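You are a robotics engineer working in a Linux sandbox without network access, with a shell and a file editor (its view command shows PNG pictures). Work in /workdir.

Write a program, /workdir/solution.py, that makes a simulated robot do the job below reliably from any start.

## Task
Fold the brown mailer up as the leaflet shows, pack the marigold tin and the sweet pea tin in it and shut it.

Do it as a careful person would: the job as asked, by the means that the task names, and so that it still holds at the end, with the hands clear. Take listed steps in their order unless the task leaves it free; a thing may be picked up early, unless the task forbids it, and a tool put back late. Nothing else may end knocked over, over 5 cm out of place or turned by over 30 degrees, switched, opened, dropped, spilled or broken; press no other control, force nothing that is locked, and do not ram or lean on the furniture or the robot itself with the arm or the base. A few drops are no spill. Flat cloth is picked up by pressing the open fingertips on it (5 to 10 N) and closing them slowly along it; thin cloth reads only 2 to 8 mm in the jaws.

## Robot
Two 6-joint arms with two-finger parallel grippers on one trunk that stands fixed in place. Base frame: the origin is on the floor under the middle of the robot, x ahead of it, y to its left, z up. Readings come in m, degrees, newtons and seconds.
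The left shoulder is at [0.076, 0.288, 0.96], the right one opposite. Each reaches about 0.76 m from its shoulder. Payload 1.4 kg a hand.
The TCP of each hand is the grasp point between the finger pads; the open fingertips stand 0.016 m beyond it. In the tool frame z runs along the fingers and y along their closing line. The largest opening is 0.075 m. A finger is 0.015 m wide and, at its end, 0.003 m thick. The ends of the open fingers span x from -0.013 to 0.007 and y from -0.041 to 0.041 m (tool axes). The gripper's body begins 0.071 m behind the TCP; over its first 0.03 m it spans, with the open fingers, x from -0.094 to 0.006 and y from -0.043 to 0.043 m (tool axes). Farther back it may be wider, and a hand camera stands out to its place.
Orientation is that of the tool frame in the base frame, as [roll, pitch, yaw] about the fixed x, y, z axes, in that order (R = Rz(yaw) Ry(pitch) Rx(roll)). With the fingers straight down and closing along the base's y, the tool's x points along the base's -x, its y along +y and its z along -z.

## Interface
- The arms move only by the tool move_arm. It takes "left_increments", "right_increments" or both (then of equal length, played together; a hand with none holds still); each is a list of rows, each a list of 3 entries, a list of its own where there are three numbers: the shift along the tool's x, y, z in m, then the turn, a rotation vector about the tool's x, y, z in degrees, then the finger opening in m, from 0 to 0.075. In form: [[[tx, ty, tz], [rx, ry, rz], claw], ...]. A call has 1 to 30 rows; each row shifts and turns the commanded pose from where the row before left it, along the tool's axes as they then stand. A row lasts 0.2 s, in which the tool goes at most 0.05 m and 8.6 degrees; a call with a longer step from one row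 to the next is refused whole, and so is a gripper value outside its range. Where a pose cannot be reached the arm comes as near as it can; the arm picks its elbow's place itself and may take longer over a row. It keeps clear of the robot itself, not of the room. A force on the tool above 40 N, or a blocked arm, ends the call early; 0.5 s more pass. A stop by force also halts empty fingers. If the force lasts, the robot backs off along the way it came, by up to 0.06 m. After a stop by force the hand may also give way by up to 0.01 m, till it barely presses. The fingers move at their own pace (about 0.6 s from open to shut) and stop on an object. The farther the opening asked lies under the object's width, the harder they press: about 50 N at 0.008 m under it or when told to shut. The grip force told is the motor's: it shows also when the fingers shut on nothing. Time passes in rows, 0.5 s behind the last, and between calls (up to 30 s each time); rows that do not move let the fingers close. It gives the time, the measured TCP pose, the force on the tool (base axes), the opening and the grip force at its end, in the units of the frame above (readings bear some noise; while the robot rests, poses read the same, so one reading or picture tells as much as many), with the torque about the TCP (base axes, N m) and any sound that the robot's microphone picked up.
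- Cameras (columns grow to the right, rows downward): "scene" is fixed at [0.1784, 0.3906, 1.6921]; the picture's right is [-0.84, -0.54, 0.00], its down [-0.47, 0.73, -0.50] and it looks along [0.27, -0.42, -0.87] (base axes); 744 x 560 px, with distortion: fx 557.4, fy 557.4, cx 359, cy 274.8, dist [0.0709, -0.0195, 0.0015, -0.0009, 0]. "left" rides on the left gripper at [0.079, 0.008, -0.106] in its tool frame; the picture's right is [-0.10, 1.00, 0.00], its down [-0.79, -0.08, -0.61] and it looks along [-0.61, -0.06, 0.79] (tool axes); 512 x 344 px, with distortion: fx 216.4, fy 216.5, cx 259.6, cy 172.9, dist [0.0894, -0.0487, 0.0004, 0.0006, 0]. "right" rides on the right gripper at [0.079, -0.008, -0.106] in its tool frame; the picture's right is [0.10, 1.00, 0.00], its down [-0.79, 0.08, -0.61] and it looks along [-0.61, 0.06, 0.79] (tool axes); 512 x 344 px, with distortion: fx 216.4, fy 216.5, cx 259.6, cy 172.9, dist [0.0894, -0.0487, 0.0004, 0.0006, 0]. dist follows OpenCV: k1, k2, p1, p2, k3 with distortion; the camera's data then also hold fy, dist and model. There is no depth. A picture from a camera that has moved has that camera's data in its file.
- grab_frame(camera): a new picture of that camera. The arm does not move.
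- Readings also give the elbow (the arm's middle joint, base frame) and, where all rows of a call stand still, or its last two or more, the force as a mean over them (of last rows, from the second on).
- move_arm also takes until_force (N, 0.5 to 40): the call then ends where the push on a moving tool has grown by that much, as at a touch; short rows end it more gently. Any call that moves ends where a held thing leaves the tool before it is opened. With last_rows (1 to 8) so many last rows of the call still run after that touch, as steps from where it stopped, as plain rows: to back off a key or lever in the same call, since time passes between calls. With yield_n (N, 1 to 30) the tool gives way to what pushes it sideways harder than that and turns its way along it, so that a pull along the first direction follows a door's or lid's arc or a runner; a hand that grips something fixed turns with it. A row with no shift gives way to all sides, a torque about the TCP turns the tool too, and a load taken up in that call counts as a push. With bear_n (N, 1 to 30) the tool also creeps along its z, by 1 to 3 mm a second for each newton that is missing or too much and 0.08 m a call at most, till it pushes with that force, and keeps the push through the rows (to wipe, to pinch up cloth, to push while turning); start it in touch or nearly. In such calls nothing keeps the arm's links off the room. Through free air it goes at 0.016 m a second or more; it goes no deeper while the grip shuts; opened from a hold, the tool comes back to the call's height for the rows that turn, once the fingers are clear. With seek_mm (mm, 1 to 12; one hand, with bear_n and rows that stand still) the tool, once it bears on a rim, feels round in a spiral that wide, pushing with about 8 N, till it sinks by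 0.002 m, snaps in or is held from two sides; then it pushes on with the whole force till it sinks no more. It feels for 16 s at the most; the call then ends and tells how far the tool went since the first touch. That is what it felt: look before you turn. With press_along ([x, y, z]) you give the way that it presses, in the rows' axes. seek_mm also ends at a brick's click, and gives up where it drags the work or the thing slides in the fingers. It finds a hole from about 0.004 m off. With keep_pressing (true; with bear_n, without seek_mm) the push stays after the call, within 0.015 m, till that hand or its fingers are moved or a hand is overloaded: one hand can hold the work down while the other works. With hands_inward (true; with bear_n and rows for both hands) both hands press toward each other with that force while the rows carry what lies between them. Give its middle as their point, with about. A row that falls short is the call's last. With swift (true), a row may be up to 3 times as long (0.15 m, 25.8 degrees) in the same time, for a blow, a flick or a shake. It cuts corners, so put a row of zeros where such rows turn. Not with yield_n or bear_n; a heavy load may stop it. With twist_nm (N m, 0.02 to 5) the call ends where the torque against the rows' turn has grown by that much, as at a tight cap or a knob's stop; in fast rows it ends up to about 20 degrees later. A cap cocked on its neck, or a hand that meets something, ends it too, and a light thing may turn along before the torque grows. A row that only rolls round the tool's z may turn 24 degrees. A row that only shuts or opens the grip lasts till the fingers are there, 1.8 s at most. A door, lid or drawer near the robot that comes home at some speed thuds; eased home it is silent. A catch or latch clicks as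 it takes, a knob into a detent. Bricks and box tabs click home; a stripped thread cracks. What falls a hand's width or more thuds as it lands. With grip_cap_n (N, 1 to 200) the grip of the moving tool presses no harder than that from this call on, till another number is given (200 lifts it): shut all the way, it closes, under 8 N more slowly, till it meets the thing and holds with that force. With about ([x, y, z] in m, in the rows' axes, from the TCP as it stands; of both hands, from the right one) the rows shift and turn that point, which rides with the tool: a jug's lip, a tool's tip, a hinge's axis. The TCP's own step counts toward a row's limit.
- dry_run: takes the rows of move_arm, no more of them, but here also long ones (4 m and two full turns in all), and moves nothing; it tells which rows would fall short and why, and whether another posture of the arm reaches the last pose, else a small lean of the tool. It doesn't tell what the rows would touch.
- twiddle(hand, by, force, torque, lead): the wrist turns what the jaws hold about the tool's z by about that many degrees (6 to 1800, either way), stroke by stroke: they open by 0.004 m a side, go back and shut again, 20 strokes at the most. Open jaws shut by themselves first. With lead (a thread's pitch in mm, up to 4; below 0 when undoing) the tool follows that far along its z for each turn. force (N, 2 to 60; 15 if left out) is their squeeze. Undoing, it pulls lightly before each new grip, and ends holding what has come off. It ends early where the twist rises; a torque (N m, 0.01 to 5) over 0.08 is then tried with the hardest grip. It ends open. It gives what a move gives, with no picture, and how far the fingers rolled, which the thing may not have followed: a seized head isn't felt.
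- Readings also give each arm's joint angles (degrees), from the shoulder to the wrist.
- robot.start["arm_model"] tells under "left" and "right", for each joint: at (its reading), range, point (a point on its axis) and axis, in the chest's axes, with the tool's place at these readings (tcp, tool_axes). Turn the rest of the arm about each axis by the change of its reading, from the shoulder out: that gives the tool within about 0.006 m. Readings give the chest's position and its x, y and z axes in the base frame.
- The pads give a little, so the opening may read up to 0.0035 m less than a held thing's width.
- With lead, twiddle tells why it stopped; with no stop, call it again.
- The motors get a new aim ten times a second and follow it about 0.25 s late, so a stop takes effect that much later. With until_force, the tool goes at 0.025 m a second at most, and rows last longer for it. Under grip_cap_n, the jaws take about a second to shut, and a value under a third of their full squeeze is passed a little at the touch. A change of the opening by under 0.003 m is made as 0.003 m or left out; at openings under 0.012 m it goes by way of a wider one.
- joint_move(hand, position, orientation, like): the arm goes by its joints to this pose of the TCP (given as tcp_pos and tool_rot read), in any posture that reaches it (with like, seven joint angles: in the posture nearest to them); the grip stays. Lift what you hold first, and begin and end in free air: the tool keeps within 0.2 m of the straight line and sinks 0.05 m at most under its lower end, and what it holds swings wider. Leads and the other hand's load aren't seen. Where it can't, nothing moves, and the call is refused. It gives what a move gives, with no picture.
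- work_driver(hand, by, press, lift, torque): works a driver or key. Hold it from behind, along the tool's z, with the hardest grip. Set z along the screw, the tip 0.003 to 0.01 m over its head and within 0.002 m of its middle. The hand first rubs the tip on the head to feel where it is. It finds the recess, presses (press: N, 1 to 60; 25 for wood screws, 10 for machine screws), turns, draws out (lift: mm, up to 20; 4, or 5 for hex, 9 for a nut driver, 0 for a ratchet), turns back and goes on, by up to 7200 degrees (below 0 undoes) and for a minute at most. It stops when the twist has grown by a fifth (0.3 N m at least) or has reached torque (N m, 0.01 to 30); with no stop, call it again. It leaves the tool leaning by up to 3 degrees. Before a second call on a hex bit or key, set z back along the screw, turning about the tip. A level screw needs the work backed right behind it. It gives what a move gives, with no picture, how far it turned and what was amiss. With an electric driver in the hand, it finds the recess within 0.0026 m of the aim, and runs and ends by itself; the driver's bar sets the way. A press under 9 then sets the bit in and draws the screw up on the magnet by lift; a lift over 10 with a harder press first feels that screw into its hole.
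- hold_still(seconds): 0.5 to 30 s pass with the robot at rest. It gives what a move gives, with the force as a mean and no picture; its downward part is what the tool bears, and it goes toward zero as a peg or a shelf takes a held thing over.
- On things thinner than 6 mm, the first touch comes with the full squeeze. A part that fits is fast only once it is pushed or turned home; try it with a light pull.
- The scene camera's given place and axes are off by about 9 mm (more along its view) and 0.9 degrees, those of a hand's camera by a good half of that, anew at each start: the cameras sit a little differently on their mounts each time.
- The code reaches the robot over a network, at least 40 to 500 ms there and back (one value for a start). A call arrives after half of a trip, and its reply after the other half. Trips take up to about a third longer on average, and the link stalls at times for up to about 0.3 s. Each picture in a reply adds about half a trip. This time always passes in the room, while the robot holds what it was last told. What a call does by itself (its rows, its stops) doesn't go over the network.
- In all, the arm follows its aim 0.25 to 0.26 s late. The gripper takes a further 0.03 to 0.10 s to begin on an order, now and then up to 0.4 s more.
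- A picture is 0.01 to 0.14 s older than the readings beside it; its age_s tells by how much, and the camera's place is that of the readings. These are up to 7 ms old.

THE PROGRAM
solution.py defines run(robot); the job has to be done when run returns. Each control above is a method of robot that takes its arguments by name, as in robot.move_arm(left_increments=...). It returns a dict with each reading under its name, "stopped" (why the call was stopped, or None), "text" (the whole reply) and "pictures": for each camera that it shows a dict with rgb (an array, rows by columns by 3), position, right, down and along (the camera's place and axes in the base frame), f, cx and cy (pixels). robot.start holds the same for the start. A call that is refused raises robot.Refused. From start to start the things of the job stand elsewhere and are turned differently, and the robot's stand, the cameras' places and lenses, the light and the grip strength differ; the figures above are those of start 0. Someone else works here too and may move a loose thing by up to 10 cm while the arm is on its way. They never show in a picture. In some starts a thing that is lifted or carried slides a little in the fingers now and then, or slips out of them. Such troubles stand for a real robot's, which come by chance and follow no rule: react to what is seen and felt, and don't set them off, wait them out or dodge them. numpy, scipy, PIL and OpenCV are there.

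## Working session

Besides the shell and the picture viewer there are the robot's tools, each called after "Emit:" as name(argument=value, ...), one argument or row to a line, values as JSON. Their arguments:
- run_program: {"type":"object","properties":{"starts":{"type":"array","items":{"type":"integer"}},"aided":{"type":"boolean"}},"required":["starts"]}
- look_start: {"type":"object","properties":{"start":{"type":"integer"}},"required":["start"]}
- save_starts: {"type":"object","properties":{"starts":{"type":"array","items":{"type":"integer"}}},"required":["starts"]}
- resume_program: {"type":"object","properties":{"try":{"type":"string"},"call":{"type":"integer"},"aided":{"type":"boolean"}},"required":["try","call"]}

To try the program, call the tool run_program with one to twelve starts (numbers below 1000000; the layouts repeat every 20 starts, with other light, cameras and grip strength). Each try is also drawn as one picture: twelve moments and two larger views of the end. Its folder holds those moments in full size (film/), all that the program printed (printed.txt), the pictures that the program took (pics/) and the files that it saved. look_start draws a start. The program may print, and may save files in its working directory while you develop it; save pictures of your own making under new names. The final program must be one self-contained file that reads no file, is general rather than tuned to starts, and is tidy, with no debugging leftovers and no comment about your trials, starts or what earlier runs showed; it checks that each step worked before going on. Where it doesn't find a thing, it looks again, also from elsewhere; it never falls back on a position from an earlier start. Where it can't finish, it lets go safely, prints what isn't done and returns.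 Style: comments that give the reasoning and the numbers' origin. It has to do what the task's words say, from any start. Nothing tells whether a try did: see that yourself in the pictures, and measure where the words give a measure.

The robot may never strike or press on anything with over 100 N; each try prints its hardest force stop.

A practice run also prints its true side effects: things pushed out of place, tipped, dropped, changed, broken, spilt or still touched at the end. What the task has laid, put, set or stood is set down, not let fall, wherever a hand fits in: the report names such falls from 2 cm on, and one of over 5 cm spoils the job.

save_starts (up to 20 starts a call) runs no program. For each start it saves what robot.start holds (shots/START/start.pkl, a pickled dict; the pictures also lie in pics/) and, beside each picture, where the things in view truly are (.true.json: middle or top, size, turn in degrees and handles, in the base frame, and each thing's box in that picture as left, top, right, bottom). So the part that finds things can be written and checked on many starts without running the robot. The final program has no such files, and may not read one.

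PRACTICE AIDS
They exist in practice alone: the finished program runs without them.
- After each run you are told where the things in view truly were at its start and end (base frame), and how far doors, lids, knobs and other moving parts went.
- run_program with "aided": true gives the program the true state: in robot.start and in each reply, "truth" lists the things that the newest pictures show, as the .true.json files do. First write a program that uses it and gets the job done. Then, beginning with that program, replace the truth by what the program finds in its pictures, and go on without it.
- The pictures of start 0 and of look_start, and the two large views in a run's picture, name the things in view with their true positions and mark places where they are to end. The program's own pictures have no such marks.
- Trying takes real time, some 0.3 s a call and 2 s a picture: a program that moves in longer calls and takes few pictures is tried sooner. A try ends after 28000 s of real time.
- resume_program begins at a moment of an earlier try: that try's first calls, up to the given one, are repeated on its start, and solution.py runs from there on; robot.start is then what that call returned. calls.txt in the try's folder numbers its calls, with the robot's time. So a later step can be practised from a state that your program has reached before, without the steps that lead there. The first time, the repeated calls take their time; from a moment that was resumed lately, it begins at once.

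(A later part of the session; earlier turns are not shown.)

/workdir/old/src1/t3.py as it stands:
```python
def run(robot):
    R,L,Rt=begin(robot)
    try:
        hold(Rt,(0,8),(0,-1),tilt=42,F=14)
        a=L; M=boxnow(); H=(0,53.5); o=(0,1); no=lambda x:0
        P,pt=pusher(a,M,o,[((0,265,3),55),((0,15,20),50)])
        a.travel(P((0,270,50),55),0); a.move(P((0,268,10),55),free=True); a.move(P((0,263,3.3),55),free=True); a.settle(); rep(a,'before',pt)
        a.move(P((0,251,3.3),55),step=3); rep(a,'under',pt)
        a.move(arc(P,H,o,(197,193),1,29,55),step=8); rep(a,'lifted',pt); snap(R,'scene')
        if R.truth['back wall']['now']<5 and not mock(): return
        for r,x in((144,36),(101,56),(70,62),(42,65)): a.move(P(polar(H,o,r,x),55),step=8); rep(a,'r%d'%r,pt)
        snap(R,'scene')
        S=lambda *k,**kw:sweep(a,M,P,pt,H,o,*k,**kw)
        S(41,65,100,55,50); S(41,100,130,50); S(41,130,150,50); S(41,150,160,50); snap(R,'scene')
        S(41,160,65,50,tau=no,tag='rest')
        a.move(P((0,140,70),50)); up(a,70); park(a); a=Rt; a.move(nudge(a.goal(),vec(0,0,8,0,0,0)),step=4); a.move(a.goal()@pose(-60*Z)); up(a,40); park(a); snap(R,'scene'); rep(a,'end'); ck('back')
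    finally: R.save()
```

Emit:
resume_program(
  try="058_start17",
  call=318,
  aided=true,
)

```text
start 17: the program ran to its end; ended at 753 s after 25 calls; force stops 0; side effects: none; picture: runs/059_start17/film.png
truly, at the start (base frame, m): brown mailer middle [0.356, 0.076, 0.741], turned -77.0 degrees; marigold tin middle [0.4, -0.254, 0.764], turned -82.0 degrees; brown mailer inside top [0.36, 0.076, 0.742], turned -77.0 degrees; sweet pea tin middle [0.49, -0.235, 0.764], turned -74.0 degrees; brown mailer front wall middle [0.279, 0.058, 0.741], turned to 0.0 degrees (shut 90.0, open 0.0); brown mailer left front ear middle [0.256, 0.162, 0.741], turned to -0.0 degrees (shut 90.0, open 0.0); brown mailer left outer wall middle [0.331, 0.185, 0.741], turned to -0.0 degrees (shut 90.0, open 0.0); brown mailer left wall top middle [0.324, 0.212, 0.741], turned to 0.0 degrees (shut 90.0, open 0.0); brown mailer back wall middle [0.434, 0.094, 0.741], turned to -0.0 degrees (shut 90.0, open 0.0); brown mailer left back ear middle [0.408, 0.197, 0.741], turned to 0.0 degrees (shut 90.0, open 0.0); brown mailer right front ear middle [0.304, -0.046, 0.741], turned to -0.0 degrees (shut 90.0, open 0.0); brown mailer right outer wall middle [0.381, -0.034, 0.741], turned to -0.0 degrees (shut 90.0, open 0.0); brown mailer left inner wall middle [0.318, 0.239, 0.741], turned to 0.0 degrees (shut 90.0, open 0.0); seed tin board middle [0.445, -0.244, 0.745], turned -78.0 degrees; brown mailer right wall top middle [0.388, -0.061, 0.741], turned to 0.0 degrees (shut 90.0, open 0.0); brown mailer right back ear middle [0.456, -0.011, 0.741], turned to 0.0 degrees (shut 90.0, open 0.0)
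truly, at the end (base frame, m): brown mailer middle [0.369, 0.143, 0.741], turned -88.0 degrees; marigold tin middle [0.4, -0.254, 0.764], turned -82.0 degrees; sweet pea tin middle [0.49, -0.235, 0.764], turned -74.0 degrees; brown mailer left wall top middle [0.364, 0.261, 0.784], turned to 50.9 degrees (shut 90.0, open 0.0); brown mailer left inner wall middle [0.365, 0.236, 0.793], turned to 62.7 degrees (shut 90.0, open 0.0); brown mailer left lid wing middle [0.435, 0.242, 0.846], turned to 0.0 degrees (shut 90.0, open 0.0); brown mailer left outer wall middle [0.365, 0.245, 0.761], turned to 50.9 degrees (shut 90.0, open 0.0); brown mailer left front ear middle [0.333, 0.227, 0.767], turned to 84.2 degrees (shut 90.0, open 0.0); seed tin board middle [0.445, -0.244, 0.745], turned -78.0 degrees; brown mailer left back ear middle [0.398, 0.23, 0.767], turned to 83.2 degrees (shut 90.0, open 0.0); brown mailer tuck flap middle [0.451, 0.146, 0.918], turned to 6.9 degrees (shut 90.0, open 0.0); brown mailer front wall middle [0.313, 0.14, 0.767], turned to 85.5 degrees (shut 90.0, open 0.0); brown mailer lid middle [0.438, 0.145, 0.844], turned to -7.4 degrees (shut 90.0, open 0.0); brown mailer back wall middle [0.424, 0.145, 0.767], turned to 85.0 degrees (shut 90.0, open 0.0); brown mailer right wall top middle [0.372, 0.059, 0.794], turned to 73.4 degrees (shut 90.0, open 0.0); brown mailer right front ear middle [0.34, 0.058, 0.767], turned to 89.4 degrees (shut 90.0, open 0.0)
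truly, parts that move: brown mailer front wall turns from 90 (shut) to 0 (open) degrees: 0 at the start, 0 to 85.5 on the way, 85.5 at the end; brown mailer left front ear turns from 90 (shut) to 0 (open) degrees: -0 at the start, -0 to 90.2 on the way, 84.2 at the end; brown mailer left outer wall turns from 90 (shut) to 0 (open) degrees: -0 at the start, -0 to 90.5 on the way, 50.9 at the end; brown mailer left wall top turns from 90 (shut) to 0 (open) degrees: 0 at the start, 0 to 95.7 on the way, 50.9 at the end; brown mailer back wall turns from 90 (shut) to 0 (open) degrees: -0 at the start, -0 to 85.5 on the way, 85 at the end; brown mailer left back ear turns from 90 (shut) to 0 (open) degrees: 0 at the start, 0 to 90.2 on the way, 83.2 at the end; brown mailer right front ear turns from 90 (shut) to 0 (open) degrees: -0 at the start, -0 to 89.4 on the way, 89.4 at the end; brown mailer right outer wall turns from 90 (shut) to 0 (open) degrees: -0 at the start, -0 to 89.6 on the way, 89.5 at the end
 left up [-0.0, -0.41, 0.91] x [0.0, -0.9, -0.4] at [  0. -11.   4.]
[373.5 129.2 -90. ] [  0.   0.   1. 740.]
320 shut w14.1 g26.9/1 [ 2. -1. -4.] f=85.5 b=84.9 lo=89.8 lt=95.3 li=56.5
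322 shut w14.2 g17.3/3 [ 4. -2. -0.] f=85.5 b=85.1 lo=89.7 lt=95.7 li=67.9
324 shut w15.2 g7.2/2 [ 2. -1.  0.] f=85.5 b=85.0 lo=89.6 lt=73.1 li=105.7
326 4 w14.9 g7.2/2 [-0. -1.  0.] f=85.5 b=85.0 lo=89.6 lt=73.1 li=105.7
328 8 w14.6 g7.2/3 [4. 0. 3.] f=85.5 b=85.0 lo=89.6 lt=73.1 li=105.7
330 14 w10.2 g7.2/3 [2. 0. 6.] f=85.5 b=85.0 lo=89.6 lt=73.1 li=105.7
333 cap8 w10.0 g6.2/11 [1. 0. 6.] f=85.5 b=85.0 lo=89.7 lt=73.9 li=106.4
335 full w10.0 g5.5/53 [ 1. -0.  6.] f=85.5 b=85.0 lo=89.7 lt=73.9 li=106.5
338 open w11.4 g29.5/0 [ 0. -1. -3.] f=85.5 b=85.0 lo=89.6 lt=73.2 li=105.4
{'f': 86, 'b': 85, 'l': -7, 't': 7, 'lo': 51, 'lt': 51, 'li': 63, 'lfe': 84, 'lbe': 83, 'ro': 90, 'rt': 73, 'ri': 104, 'rfe': 89, 'rbe': 89}
CK side 343
```

```bash
cd /workdir; wc -l src/*.py; cat src/c_model.py; cat src/t3.py
```

```text
   88 src/a_geom.py
   46 src/a_hand.py
  236 src/b_arm.py
   82 src/c_model.py
   17 src/d_cam.py
  102 src/e_flat.py
   80 src/f_plan.py
  186 src/g_strokes.py
  113 src/h_bench.py
    9 src/pre.py
   22 src/t1.py
   28 src/t2.py
   13 src/t3.py
   10 src/t4.py
   42 src/x_dev.py
    1 src/y_ck.py
  100 src/z1.py
   71 src/z2.py
 1246 total
TABLE = 740.0       # height of the table top
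CARD = 1.6          # thickness of the card


def mirrored(outline):
    return [(-u, v) for u, v in outline[::-1]]


def blank_panels():
    """Name -> (parent, a point of the crease, the crease's axis, outline), all in the flat blank.

    The box's frame has u along the long side (to the right, seen from the front), v from the front
    toward the lid and w up; its origin is on the table under the middle of the floor.
    """
    notch = [(10 * cos(a), -105.4 + 10 * sin(a)) for a in range(180, -1, -45)]
    tuck = [(75, 209.8), (75, 240), (70, 251.5), (57, 257)]
    panels = {
        "floor": (None, None, None, [(-85.7, -53.5), (85.7, -53.5), (85.7, 53.5), (-85.7, 53.5)]),
        "front": ("floor", (0, -53.5), -X, [(83.4, -105.4), (83.4, -53.5), (-83.4, -53.5), (-83.4, -105.4)] + notch),
        "back": ("floor", (0, 53.5), X, [(-83.4, 53.5), (83.4, 53.5), (83.4, 105.4), (-83.4, 105.4)]),
        "lid": ("back", (0, 105.4), X, [(-78, 105.4), (78, 105.4), (78, 209.8), (-78, 209.8)]),
        "tuck": ("lid", (0, 209.8), X, tuck + mirrored(tuck)),
    }
    ear = [(83.4, 56), (130, 56), (133, 58), (133, 88.5), (110, 103), (83.4, 105)]
    right = {
        "back ear": ("back", 83.4, ear),
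        "front ear": ("front", 83.4, [(u, -v) for u, v in ear[::-1]]),
        "outer": ("floor", 85.7, [(85.7, -54.5), (137.8, -54.5), (137.8, 54.5), (85.7, 54.5)]),
        "top": ("{} outer", 137.8, [(137.8, -53), (142.7, -52), (142.7, 52), (137.8, 53)]),
        "inner": ("{} top", 142.7, [(142.7, -51.5), (193, -49.5), (193, 49.5), (142.7, 51.5)]),
        "wing": ("lid", 78, [(78, 108), (85, 110), (95, 115.5), (108, 128), (122.5, 152), (122.5, 191), (78, 205.5)]),
    }
    for side, sign in (("right", 1), ("left", -1)):
        for name, (parent, u, outline) in right.items():
            panels[f"{side} {name}"] = (parent.format(side), (sign * u, 0), -sign * Y,
                                        outline if sign > 0 else mirrored(outline))
    return panels


PANELS = blank_panels()


def panel_poses(angles):
    """Where each panel's part of the flat blank is taken by these fold angles (missing ones are flat)."""
    poses = {}
    for name, (parent, point, axis, _) in PANELS.items():
        if parent is None:
            poses[name] = np.eye(4)
        else:
            R, p = turn(axis, angles.get(name, 0)), vec(*point, CARD / 2)
            poses[name] = poses[parent] @ pose(p - R @ p, R)
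    return poses


def corners(name):
    outline = np.array(PANELS[name][3], float)
    return np.c_[outline, np.full(len(outline), CARD / 2)]


def panel_grid(name, pitch=6):
    """Points along a panel's rim and all over it."""
    rim = corners(name)
    edges = [np.linspace(a, b, int(np.linalg.norm(b - a) / pitch) + 1, endpoint=False)
             for a, b in zip(rim, np.roll(rim, -1, 0))]
    inside = [(u, v, CARD / 2) for u, v in product(*(np.arange(min(c) + 4, max(c), 1.5 * pitch) for c in rim.T[:2]))
              if cv2.pointPolygonTest(rim[:, :2].astype(np.float32), (u, v), False) > 0]
    return np.vstack(edges + [np.reshape(inside, (-1, 3))])


GRIDS = {name: panel_grid(name) for name in PANELS}


def card_points(angles):
    return np.vstack([apply(T, GRIDS[name]) for name, T in panel_poses(angles).items()])


def on_panel(name, angles, u, v, off=0):
    """A point `off` the panel's outer face, and the way in which a push there folds it."""
    T = panel_poses(angles)[name]
    return apply(T, (u, v, -off)), T[:3, 2]


def fine(g,tag):
    R=W.R; a=g.arm; snap(R,a.hand); print(R.n,tag,'w%.1f'%g.tip()[2],'g%.1f/%.0f'%(a.gap,a.grip),np.round(a.force),*['%s=%.1f'%(short(n),R.truth[TN[n]]['now']) for n in('front','back','left outer','left top','left inner')])
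def run(robot):
    R,B,L,Rt=begin(robot)
    try:
        g=regrip(B,L,roll_stroke('left',side_angles('left',50,14,14))); B.box=L.goal()@inverse(g.stroke.runs['down'][-1].frame@g.G); say(g); print(placement(B.box),B.box[2])
        for k in g.stroke.runs['shut']: g.play([k]); fine(g,'shut')
        for F in (4,8,14):
            k.force=-F*Z; g.play([k]); fine(g,F)
        g.play([k],gap=0,grip_cap_n=8); R.hold_still(seconds=.7); fine(g,'cap8')
        g.play([k],gap=0,grip_cap_n=200); fine(g,'full'); k.force=0*Z; g.play([k],gap=0)
        g.play(g.stroke.runs['away'][:1]); fine(g,'open'); g.play('away'); Rt.move([raised(Rt.goal(),h) for h in(10,75)],step=8); rest(B,'side')
    finally: R.save()
```

```bash
cd /workdir; cat src/g_strokes.py; cat src/z1.py
```

```text
FRONT, BACK = -Y, Y


def side_of(name):
    return 1 if name.startswith("right") else -1


def tilted(out, tilt):
    return turn(np.cross(Z, out), tilt)


def blend(table, count):
    """Rows of numbers filled in evenly, `count` steps from each given row to the next."""
    table = np.array(table, float)
    return [row for a, b in zip(table, table[1:]) for row in np.linspace(a, b, count + 1)[1:]]


def prise_stroke(name, edge, out, length):
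    """Starts a flap that lies flat. One fingertip presses the card at the crease, the other stands on the table
    and is shut against the flap's edge; then the hand rolls about the crease and friction carries the edge up."""
    wide, press = length + 6 * NOTCH, 14 * -Z
    level = tilted(out, 3)      # the outer tip stands lower, by the card's thickness

    def key(gap, reach, swing, height=CARD, **more):
        pivot = edge + (reach - gap - FINGER) * out + height * Z
        return Key(pivot + swing @ out * (gap / 2 + FINGER), swing, gap, **more)

    rolls = [key(length - 2 * NOTCH, 0, tilted(out, -a), force=0.5 * press, angles={name: a}) for a in (3, 24, 37)]
    return Stroke(leanings(out, range(-30, 31, 6), 0.3),
                  above=[key(wide, 6, level, 45, touching=False)], near=[key(wide, 6, level, 10)],
                  land=[key(wide, 6, level, force=press)],
                  shut=[key(wide - k * NOTCH, max(0, 6 - k * NOTCH), level, force=press) for k in range(1, 9)],
                  start=rolls[:2], lift=rolls[2:], free=[key(wide, 16, tilted(out, -37), force=0.3 * press, angles={name: 14})],
                  away=[key(wide, 16, tilted(out, -t), h, angles={name: 14}) for t, h in ((37, 12), (18, 50))])


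def hold_stroke(spot, shifts):
    """Shut fingertips press the floor on the table, hard enough for some 7 N of friction."""
    above = [Key(spot + 75 * Z, touching=False)]
    return Stroke(pointings(range(0, 56, 11), shifts), above=above, near=[Key(spot + 10 * Z)],
                  press=[Key(spot + CARD * Z, force=-14 * Z)], away=[Key(spot + 10 * Z)] + above)


def wedge_runs(edge, out):
    """Shut fingers, laid low, slide under an edge that has been prised up."""
    key = lambda reach, height, **more: Key(edge + reach * out + (height + 2.4) * Z, tilted(out, WEDGE), **more)
    return dict(above=[key(16, 45, touching=False)], near=[key(12, 8), key(7, 0.5)], under=[key(-5, 0.5)])


def wall_key(name, out, along, radius, angle, tilt, pushing=True, **others):
    """A fingertip on the outer face of the front or back wall."""
    angles = {name: angle, **others}
    point, way = on_panel(name, angles, along, out[1] * (53.5 + radius), FINGER)
    # The crease takes about 50 N mm to start and twice that when folded right over; past 140 degrees
    # the flat ears meet the side flaps and have to be bent back as well.
    torque = 45 + 0.35 * angle + 7 * max(angle - 138, 0)
    return Key(point, tilted(out, tilt), force=pushing * way * torque / radius, angles=angles)


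def overfold_runs(name, out, along, first, others=lambda angle: {}):
    """Card springs back by up to 66 degrees, so a wall that is to stand has to go to about 150."""
    key = lambda angle, pushing: wall_key(name, out, along, 41, angle, 50, pushing, **others(angle))
    stands = {name: 91, **others(91), **{f'{side} {name} ear': -30 for side in ('left', 'right')}}
    back = [key(a, False) for a in np.linspace(155, 70, 9)]
    for left in back[-3:]:
        left.angles = stands
    clear = vec(along, 0, 0) + 90 * out
    return dict(over=[key(a, True) for a in np.linspace(first, 165, 13)], back=back,
                away=[Key(clear + h * Z, tilted(out, 50), angles=stands, touching=False) for h in (40, 70)])


def front_stroke():
    along = 25      # beside the notch
    rise = [wall_key("front", FRONT, along, *row) for row in blend([(47, 5, WEDGE), (46, 35, WEDGE), (42, 65, 50)], 4)]
    return Stroke(leanings(FRONT, range(-30, 31, 10)), **wedge_runs(vec(along, -105.4, 0), FRONT), rise=rise,
                  **overfold_runs("front", FRONT, along, 72))


def back_stroke():
    """The back wall has no free edge. So the fingertip lifts the tuck's edge, and slides down under lid and
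    wall as these get steep enough to make room for the hand."""
    rise = []
    for v, back, lid, tuck in blend([(252, 0, 0, 12), (250, 16, 15, 15), (200, 24, 22, 12), (155, 46, 21, 12),
                                     (97, 66, 8, 12)], 5):
        angles = dict(back=back, lid=lid, tuck=tuck)
        point, way = on_panel("tuck" if v > 209.8 else "lid" if v > 105.4 else "back", angles, 0, v, FINGER)
        rise.append(Key(point, tilted(BACK, WEDGE), force=way * (60 + 0.35 * back) / (v - 53.5), angles=angles))
    # In the end the lid comes to lie on the hand that holds the floor, and gives a little there.
    lid = lambda angle: dict(lid=np.clip(132 - angle, -33, 6), tuck=np.clip(140 - angle, -14, 11))
    return Stroke(leanings(BACK, range(-30, 31, 10)), **wedge_runs(vec(0, 257, 0), BACK), rise=rise,
                  **overfold_runs("back", BACK, 0, 72, lid))


def ear_stroke(name, angles):
    """A fingertip sweeps the ear round its upright crease, and so far on that it springs back to square.

    It pushes low down and leans away from the ear: a push higher up would tip the wall in and jam the ear on the
    side flap. Behind, the hand has to come in under the lid's wing, and turns along to bring its wide side past it.
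    """
    side, wall = side_of(name), -1 if "front" in name else 1

    def key(radius, angle, now, torque=0, height=None, **more):
        turned = max(angle, 0)
        height = np.interp(angle, (-40, 0, 70, 150), (20, 10, 10, 22)) if height is None else height
        point, way = on_panel(name, {**angles, name: angle}, side * (83.4 + radius), wall * (53.5 + height), 5)
        heading, tilt = (17 - 0.43 * turned, 42 + 0.08 * turned) if wall > 0 else (0.3 * turned - 35, 35)
        swing = turn(Z, side * heading) @ tilted(side * X, tilt)
        return Key(point, swing, force=way * torque / radius, angles={name: now}, **more)

    rest = angles.get(name, 0)
    return Stroke(leanings(side * X, range(-10, 11, 5), 0.2) if wall > 0 else pointings((0, 8), cost=0.3),
                  above=[key(42, rest - 22, rest, height=72, touching=False)],
                  near=[key(40, rest - 22, rest, touching=False)],
                  over=[key(38, a, a + 10, 15 + 0.15 * a) for a in np.linspace(rest, 155, 15)],
                  back=[key(38, a, max(a + 10, 85)) for a in np.linspace(140, 55, 7)],
                  away=[key(55, 50, 85, height=h, touching=False) for h in (30, 75)])


def side_angles(side, outer, top, inner):
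    """Once a side flap is upright, it holds the ears square, and they hold the front and back wall."""
    held = dict.fromkeys(("front", "back", f"{side} front ear", f"{side} back ear"), 90) if outer >= 90 else {}
    return {**held, f"{side} outer": min(outer, 90), f"{side} top": top, f"{side} inner": inner}


def flap_key(side, radius, outer, top, inner, tilt, gap=0, off=0, **more):
    """The inner fingertip on the side flap's last panel, or `off` it."""
    out, angles = side_of(side) * X, side_angles(side, outer, top, inner)
    point, way = on_panel(f"{side} inner", {**angles, f"{side} outer": outer}, out[0] * (142.7 + radius), 0, 1.2 + off)
    swing, force = tilted(out, tilt), (off == 0) * way * (35 + 0.25 * inner) / radius
    return Key(point + swing @ out * (gap + FINGER) / 2, swing, gap, force, angles, **more)


def side_grasps(side):
    return leanings(side_of(side) * X, range(-48, 49, 6), 0.1, [(0, v, 0) for v in (-20, -10, 0, 10, 20)])


def flap_stroke(side):
    """Raises the side flap until the outer wall stands against the ears. Let go, it sinks back to about 50 degrees."""
    out, sunk = side_of(side) * X, (50, 14, 14)
    rise = blend([(45, 0, 0, 12, WEDGE), (44, 25, 6, 17, WEDGE), (42, 60, 16, 26, 45), (38, 95, 30, 30, 30)], 5)
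    return Stroke(side_grasps(side), **wedge_runs(193 * out, out), rise=[flap_key(side, *row) for row in rise],
                  back=[flap_key(side, *row, off=2) for row in blend([rise[-1], (35, *sunk, 35)], 5)],
                  away=[flap_key(side, r, *sunk, 35, off=25, touching=False) for r in (35, 60)])


def roll_stroke(side, angles):
    """The inner of two open fingers rolls the flap over the ears. The jaws come down astride the wall, which takes
    the inner wall down, and shutting them presses its tabs home."""
    out, now = side_of(side) * X, [angles[f"{side} {part}"] for part in ("outer", "top", "inner")]

    def astride(height, gap, top, inner, down=0):
        """The outer finger lies along the wall's outer face, at u = 86.5."""
        return Key((86.5 - gap / 2) * out + height * Z, gap=gap, force=-down * Z, angles=side_angles(side, 90, top, inner))

    over = blend([(27, *now, 30), (27, 92, 28, 24, 20), (27, 92, 48, 42, 5), (28, 92, 58, 52, 0)], 5)
    done = side_angles(side, 90, 90, 90)
    return Stroke(side_grasps(side), above=[flap_key(side, 70, *now, 30, 46, 25, touching=False)],
                  near=[flap_key(side, 27, *now, 30, 46, 18, touching=False)],
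                  over=[flap_key(side, *row, 46) for row in over],
                  down=[astride(32, 40, 66, 62, 2), astride(15, 37, 74, 70, 2)],
                  shut=[astride(15, gap, 94 - 0.55 * gap, 94.5 - 0.65 * gap) for gap in (27, 17, 7)],
                  away=[Key(83.3 * out + h * Z, gap=30, angles=done, touching=h < 50) for h in (15, 75)])


def carry_stroke(name, spot, out, way):
    """The jaws take a wall by its faces and slide the box along `way`, a list of its poses in its present frame."""
    keys = [Key(apply(T, spot + 3 * Z), T[:3, :3], touching=True) for T in way]
    end = way[-1]
    stroke = Stroke(leanings(out, range(-30, 31, 10)), above=[Key(spot + 55 * Z, gap=40, touching=False)],
                    near=[Key(spot, gap=40)], shut=[Key(spot)], slide=keys, down=[Key(apply(end, spot), end[:3, :3])],
                    free=[Key(apply(end, spot), end[:3, :3], 30)], away=[Key(apply(end, spot + 55 * Z), end[:3, :3], 30)])
    stroke.checked = stroke.keys[:2]
    return stroke


def drag_stroke(spot, way):
    """Open fingertips press a narrow panel and draw the flat blank along `way`, its poses in its present frame."""
    press, end = -8 * Z, way[-1]
    places = [apply(T, spot + CARD * Z) for T in way]
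    pulls = [3 * unit(b - a + 1e-6) for a, b in zip([spot] + places, places)]
    return Stroke(leanings(Y, range(-30, 31, 10)), above=[Key(spot + 50 * Z, gap=70, touching=False)],
                  near=[Key(spot + 10 * Z, gap=70)], press=[Key(spot + CARD * Z, gap=70, force=press)],
                  slide=[Key(p, T[:3, :3], 70, press + pull) for p, T, pull in zip(places, way, pulls)],
                  away=[Key(places[-1] + h * Z, end[:3, :3], 70) for h in (0, 10, 50)])


class W: pass
def mock(): return type(W.R.r).__name__=='Mock'
TN={'front':'front wall','back':'back wall','lid':'lid','tuck':'tuck flap'}
for s_ in('left','right'): TN.update({s_+' outer':s_+' outer wall',s_+' top':s_+' wall top',s_+' inner':s_+' inner wall',s_+' wing':s_+' lid wing',s_+' front ear':s_+' front ear',s_+' back ear':s_+' back ear'})
def short(n): return ''.join(w[0] for w in n.split())
def truth(B,pics=True,**guess):
    if mock(): B.angles.update(guess); return
    if pics: snap(W.R,'scene')
    B.box=W.K@W.R.box(); B.angles={n:W.R.truth[t]['now'] for n,t in TN.items() if t in W.R.truth}
def state():
    R=W.R; return ' '.join('%s=%.0f'%(short(n),R.truth[t]['now']) for n,t in TN.items() if t in R.now and abs(R.truth[t]['now']-W.last.get(n,0))>1.5 and not W.last.update({n:R.truth[t]['now']}))
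def play(g,*runs,**kw):
    for run in runs: g.play(run,**kw); tell(g,run)
def steps(g,run,**kw):
    for k in g.stroke.runs[run]:
        g.stroke.runs['.']=[k]; play(g,'.',**kw)
def tell(g,run):
    if 1:
        a=g.arm; B=g.bench; d=placement(inverse(B.box)@W.K@W.R.box()); snd=[v for k,v in W.R.log[-1]['r'].items() if 'sound' in k or 'heard' in k]
        print(W.R.n,run,'lag',np.round(g.lag(run)),'g%.1f/%.0f'%(a.gap,a.grip),'F',np.round(B.box[:3,:3].T@a.force),state(),np.round(d) if abs(d).max()>1.5 else '',W.R.truth['brown mailer']['tilt'] or '',*snd)
def say(g,tag=''):
    R=g.G[:3,:3]; print(tag,g.arm.hand,'up',np.round(-R[:,2],2).tolist(),'x',np.round(R[:,0],1).tolist(),'at',np.round(apply(g.G,16*Z)))
def begin(robot):
    R,obj=restore(robot); W.R=R; W.K=obj['K'] if isinstance(obj,dict) else obj@inverse(R.box()); W.last={}
    B=Bench.__new__(Bench); B.robot=R; B.arms=R.arms; B.things=np.zeros((0,3))
    for a in R.arms.values():
        a.unsure=getattr(a,'unsure',False); c=a.chain; T,up,ax=c.links(vec(0,0,0,0,90,0)); c.upright=np.array(up); c.sense=ax[0][2]; c.wrist=apply(inverse(T),vec(*c.upright[5,:2],c.upright[4,2]))
    B.box=W.K@R.box(); B.angles={n:R.truth[t]['now'] for n,t in TN.items() if t in R.truth}; W.last=dict(B.angles)
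    b=R.truth['seed tin board']; P=W.K@pose([b['centre'][0]*1e3,b['centre'][1]*1e3,751],turn(Z,b['yaw']))
    ts=[apply(W.K,np.array(R.truth[n]['centre'])*1e3)+vec(r*cos(a),r*sin(a),13) for n in('marigold tin','sweet pea tin') for r in(0,14,27) for a in range(0,360,30)]
    B.things=np.vstack([apply(P,[(u,v,0) for u in np.linspace(-55,55,9) for v in np.linspace(-100,100,15)]),ts])
    return R,B,R.arms['left'],R.arms['right']
def ck(name): checkpoint(W.R,name,dict(K=W.K))
def holding(h):
    say(h,'hold'); h.come(); h.play('near',step=25,free=True); play(h,'press',step=3)
def release(h): h.play('away',step=8)
def wedging(g):
    say(g); g.come(); g.play('near',step=15,free=True); g.arm.settle(); play(g,'under',step=3)
def prise(B,name,*args):
    for k in range(4):
        prise1(B,name,*args)
        if mock() or W.R.truth[TN[name]]['now']>8: return
def prise1(B,name,edge,out,L,hands=('left','right')):
    g=B.alone(prise_stroke(name,vec(*edge,0),out,L),hands); g.come(); a=g.arm; o=[]
    look(B,a,False); g.play('near',step=20,free=True); a.settle(); g.play('land',step=3)
    bias=0
    for k,key in enumerate(g.stroke.runs['shut']):
        key.frame=key.frame@pose(0*Z,tilted(out,bias)); g.play([key],step=3); o.append('%.0f'%a.grip)
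        if k: bias+=np.clip(.2*(a.grip-5),-.6,.6)
    o.append('b%.1f'%(3+bias))
    try:
        for run in('start','lift'): g.play(run,a.opening,swing=4); o.append('[%.1f/%.1f %.0f]'%(a.gap-L,a.grip,W.R.truth[TN[name]]['now']))
        g.play('free')
    except Trouble as e: o.append('STOP'); a.move(raised(a.goal(),10),L+19,step=4)
    g.play('away',step=8); B.angles[name]=14
    print(short(name),a.hand[0],'%.0f'%np.degrees(np.arcsin(abs(g.G[:3,2]@np.cross(out,Z)))),*o,'rest %.0f'%W.R.truth[TN[name]]['now'])
def carry(B,goal,hands=('left','right')):
    way=[inverse(B.box)@placed(*p) for p in np.linspace(placement(B.box),goal,16)[1:]]
    g=B.alone(carry_stroke('front',vec(25,-55,25),FRONT,way),hands); say(g,'carry'); g.come(); g.play('near',step=12,free=True)
    g.play('shut',grip_cap_n=20); W.R.hold_still(seconds=.7); play(g,'slide','down',step=20); g.play('free',grip_cap_n=200); g.play('away',step=15)
    if mock(): B.box=placed(*goal)
    truth(B); print(placement(B.box))
def look(B,a,loud=True):
    if mock(): return
    pic=snap(W.R,a.hand); C,n,e=fit_flat(pic,inverse(B.box)@a.pose()@a.mount,(20,12,6,3,3)); M=placed(*placement(a.pose()@a.mount@inverse(C)))
    if loud: print('look',n,round(e,2),placement(inverse(B.box)@M))
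    B.box=M
def drag(B,goal):
    for k in range(3):
        now=placement(B.box); d=np.array(goal)-now
        if np.hypot(*d[:2])<15 and abs(d[2])<5: break
        way=[inverse(B.box)@placed(*p) for p in np.linspace(now,goal,int(max(np.hypot(*d[:2])/12,abs(d[2])/4))+2)[1:]]
        opts=sorted([(o,st) for st in (drag_stroke(vec(s*112,0,0),way) for s in(-1,1)) for o in B.options(st,('left','right'),B.box)],key=lambda o:-o[0][0])
        (m,a,G),st=opts[0]; B.park(B.other(a)); g=Grip(B,a,st,G); say(g,'drag %.0f %s'%(m,st.keys[0].frame[0,3])); g.come(); g.play('near',step=20,free=True); g.play('press',step=3); play(g,'slide',step=14); g.play('away',step=6)
        if mock(): B.box=placed(*goal)
        truth(B); print(placement(B.box))
def over(g):
    play(g,'over'); k=g.stroke.runs['over'][-1]; g.insist('over',unit(k.force)); tell(g,'over')
def angs(B): print({short(k):round(v) for k,v in B.angles.items() if abs(v)>1.5})
def rest(B,name): B.park(B.arms['right']); B.park(B.arms['left']); truth(B); angs(B); ck(name)
def floor_hold(side): return hold_stroke(vec(-side_of(side)*45,0,0),[(u,v,0) for u in(-25,0,25) for v in(-15,0,15)])
def regrip(B,arm,stroke): return Grip(B,arm,stroke,B.options(stroke,[arm.hand],B.box)[0][2])
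def ears(B,side,h=None):
    names=[side+' back ear',side+' front ear']
    gs,h=B.together([ear_stroke(n,B.angles) for n in names]+[flap_stroke(side),roll_stroke(side,side_angles(side,50,14,14))],side,floor_hold(side))
    B.park(gs[0].arm); holding(h)
    for n,g in zip(names,gs):
        say(g,n); g.come(); g.play('near',step=15,free=True); g.arm.settle(); over(g); snap(W.R,'scene',n); play(g,'back'); g.play('away',step=12); truth(B,**{n:80})
    return gs[2],h
def side(B,g,name):
    wedging(g); play(g,'rise','back'); g.play('away',step=12); truth(B,**side_angles(name,50,14,14)); roll(B,g.arm,name)
def roll(B,arm,name):
    g=regrip(B,arm,roll_stroke(name,B.angles)); say(g,'roll'); g.come(); g.play('near',step=15,free=True); play(g,'over'); play(g,'down',step=4); steps(g,'shut'); g.play(g.stroke.runs['shut'][-1:],gap=0); tell(g,'shut'); g.play(g.stroke.runs['away'][:1]); play(g,'away')
    if mock(): B.angles.update(side_angles(name,90,90,90))
def deeper(g,name,out,along,targets):
    for t,F in targets:
        ks=[wall_key(name,out,along,41,a,50) for a in np.linspace(100,t,8)]
        for k in ks: k.force=unit(k.force)*min(np.linalg.norm(k.force),F)
        ks[-1].force=unit(ks[-1].force)*F; g.stroke.runs['x']=ks; g.play('x'); g.insist('x',unit(ks[-1].force)); print(t,F,end=': '); tell(g,'x')
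        g.play([wall_key(name,out,along,41,a,50,False) for a in np.linspace(t-8,70,9)]); print('   rest',state())
```

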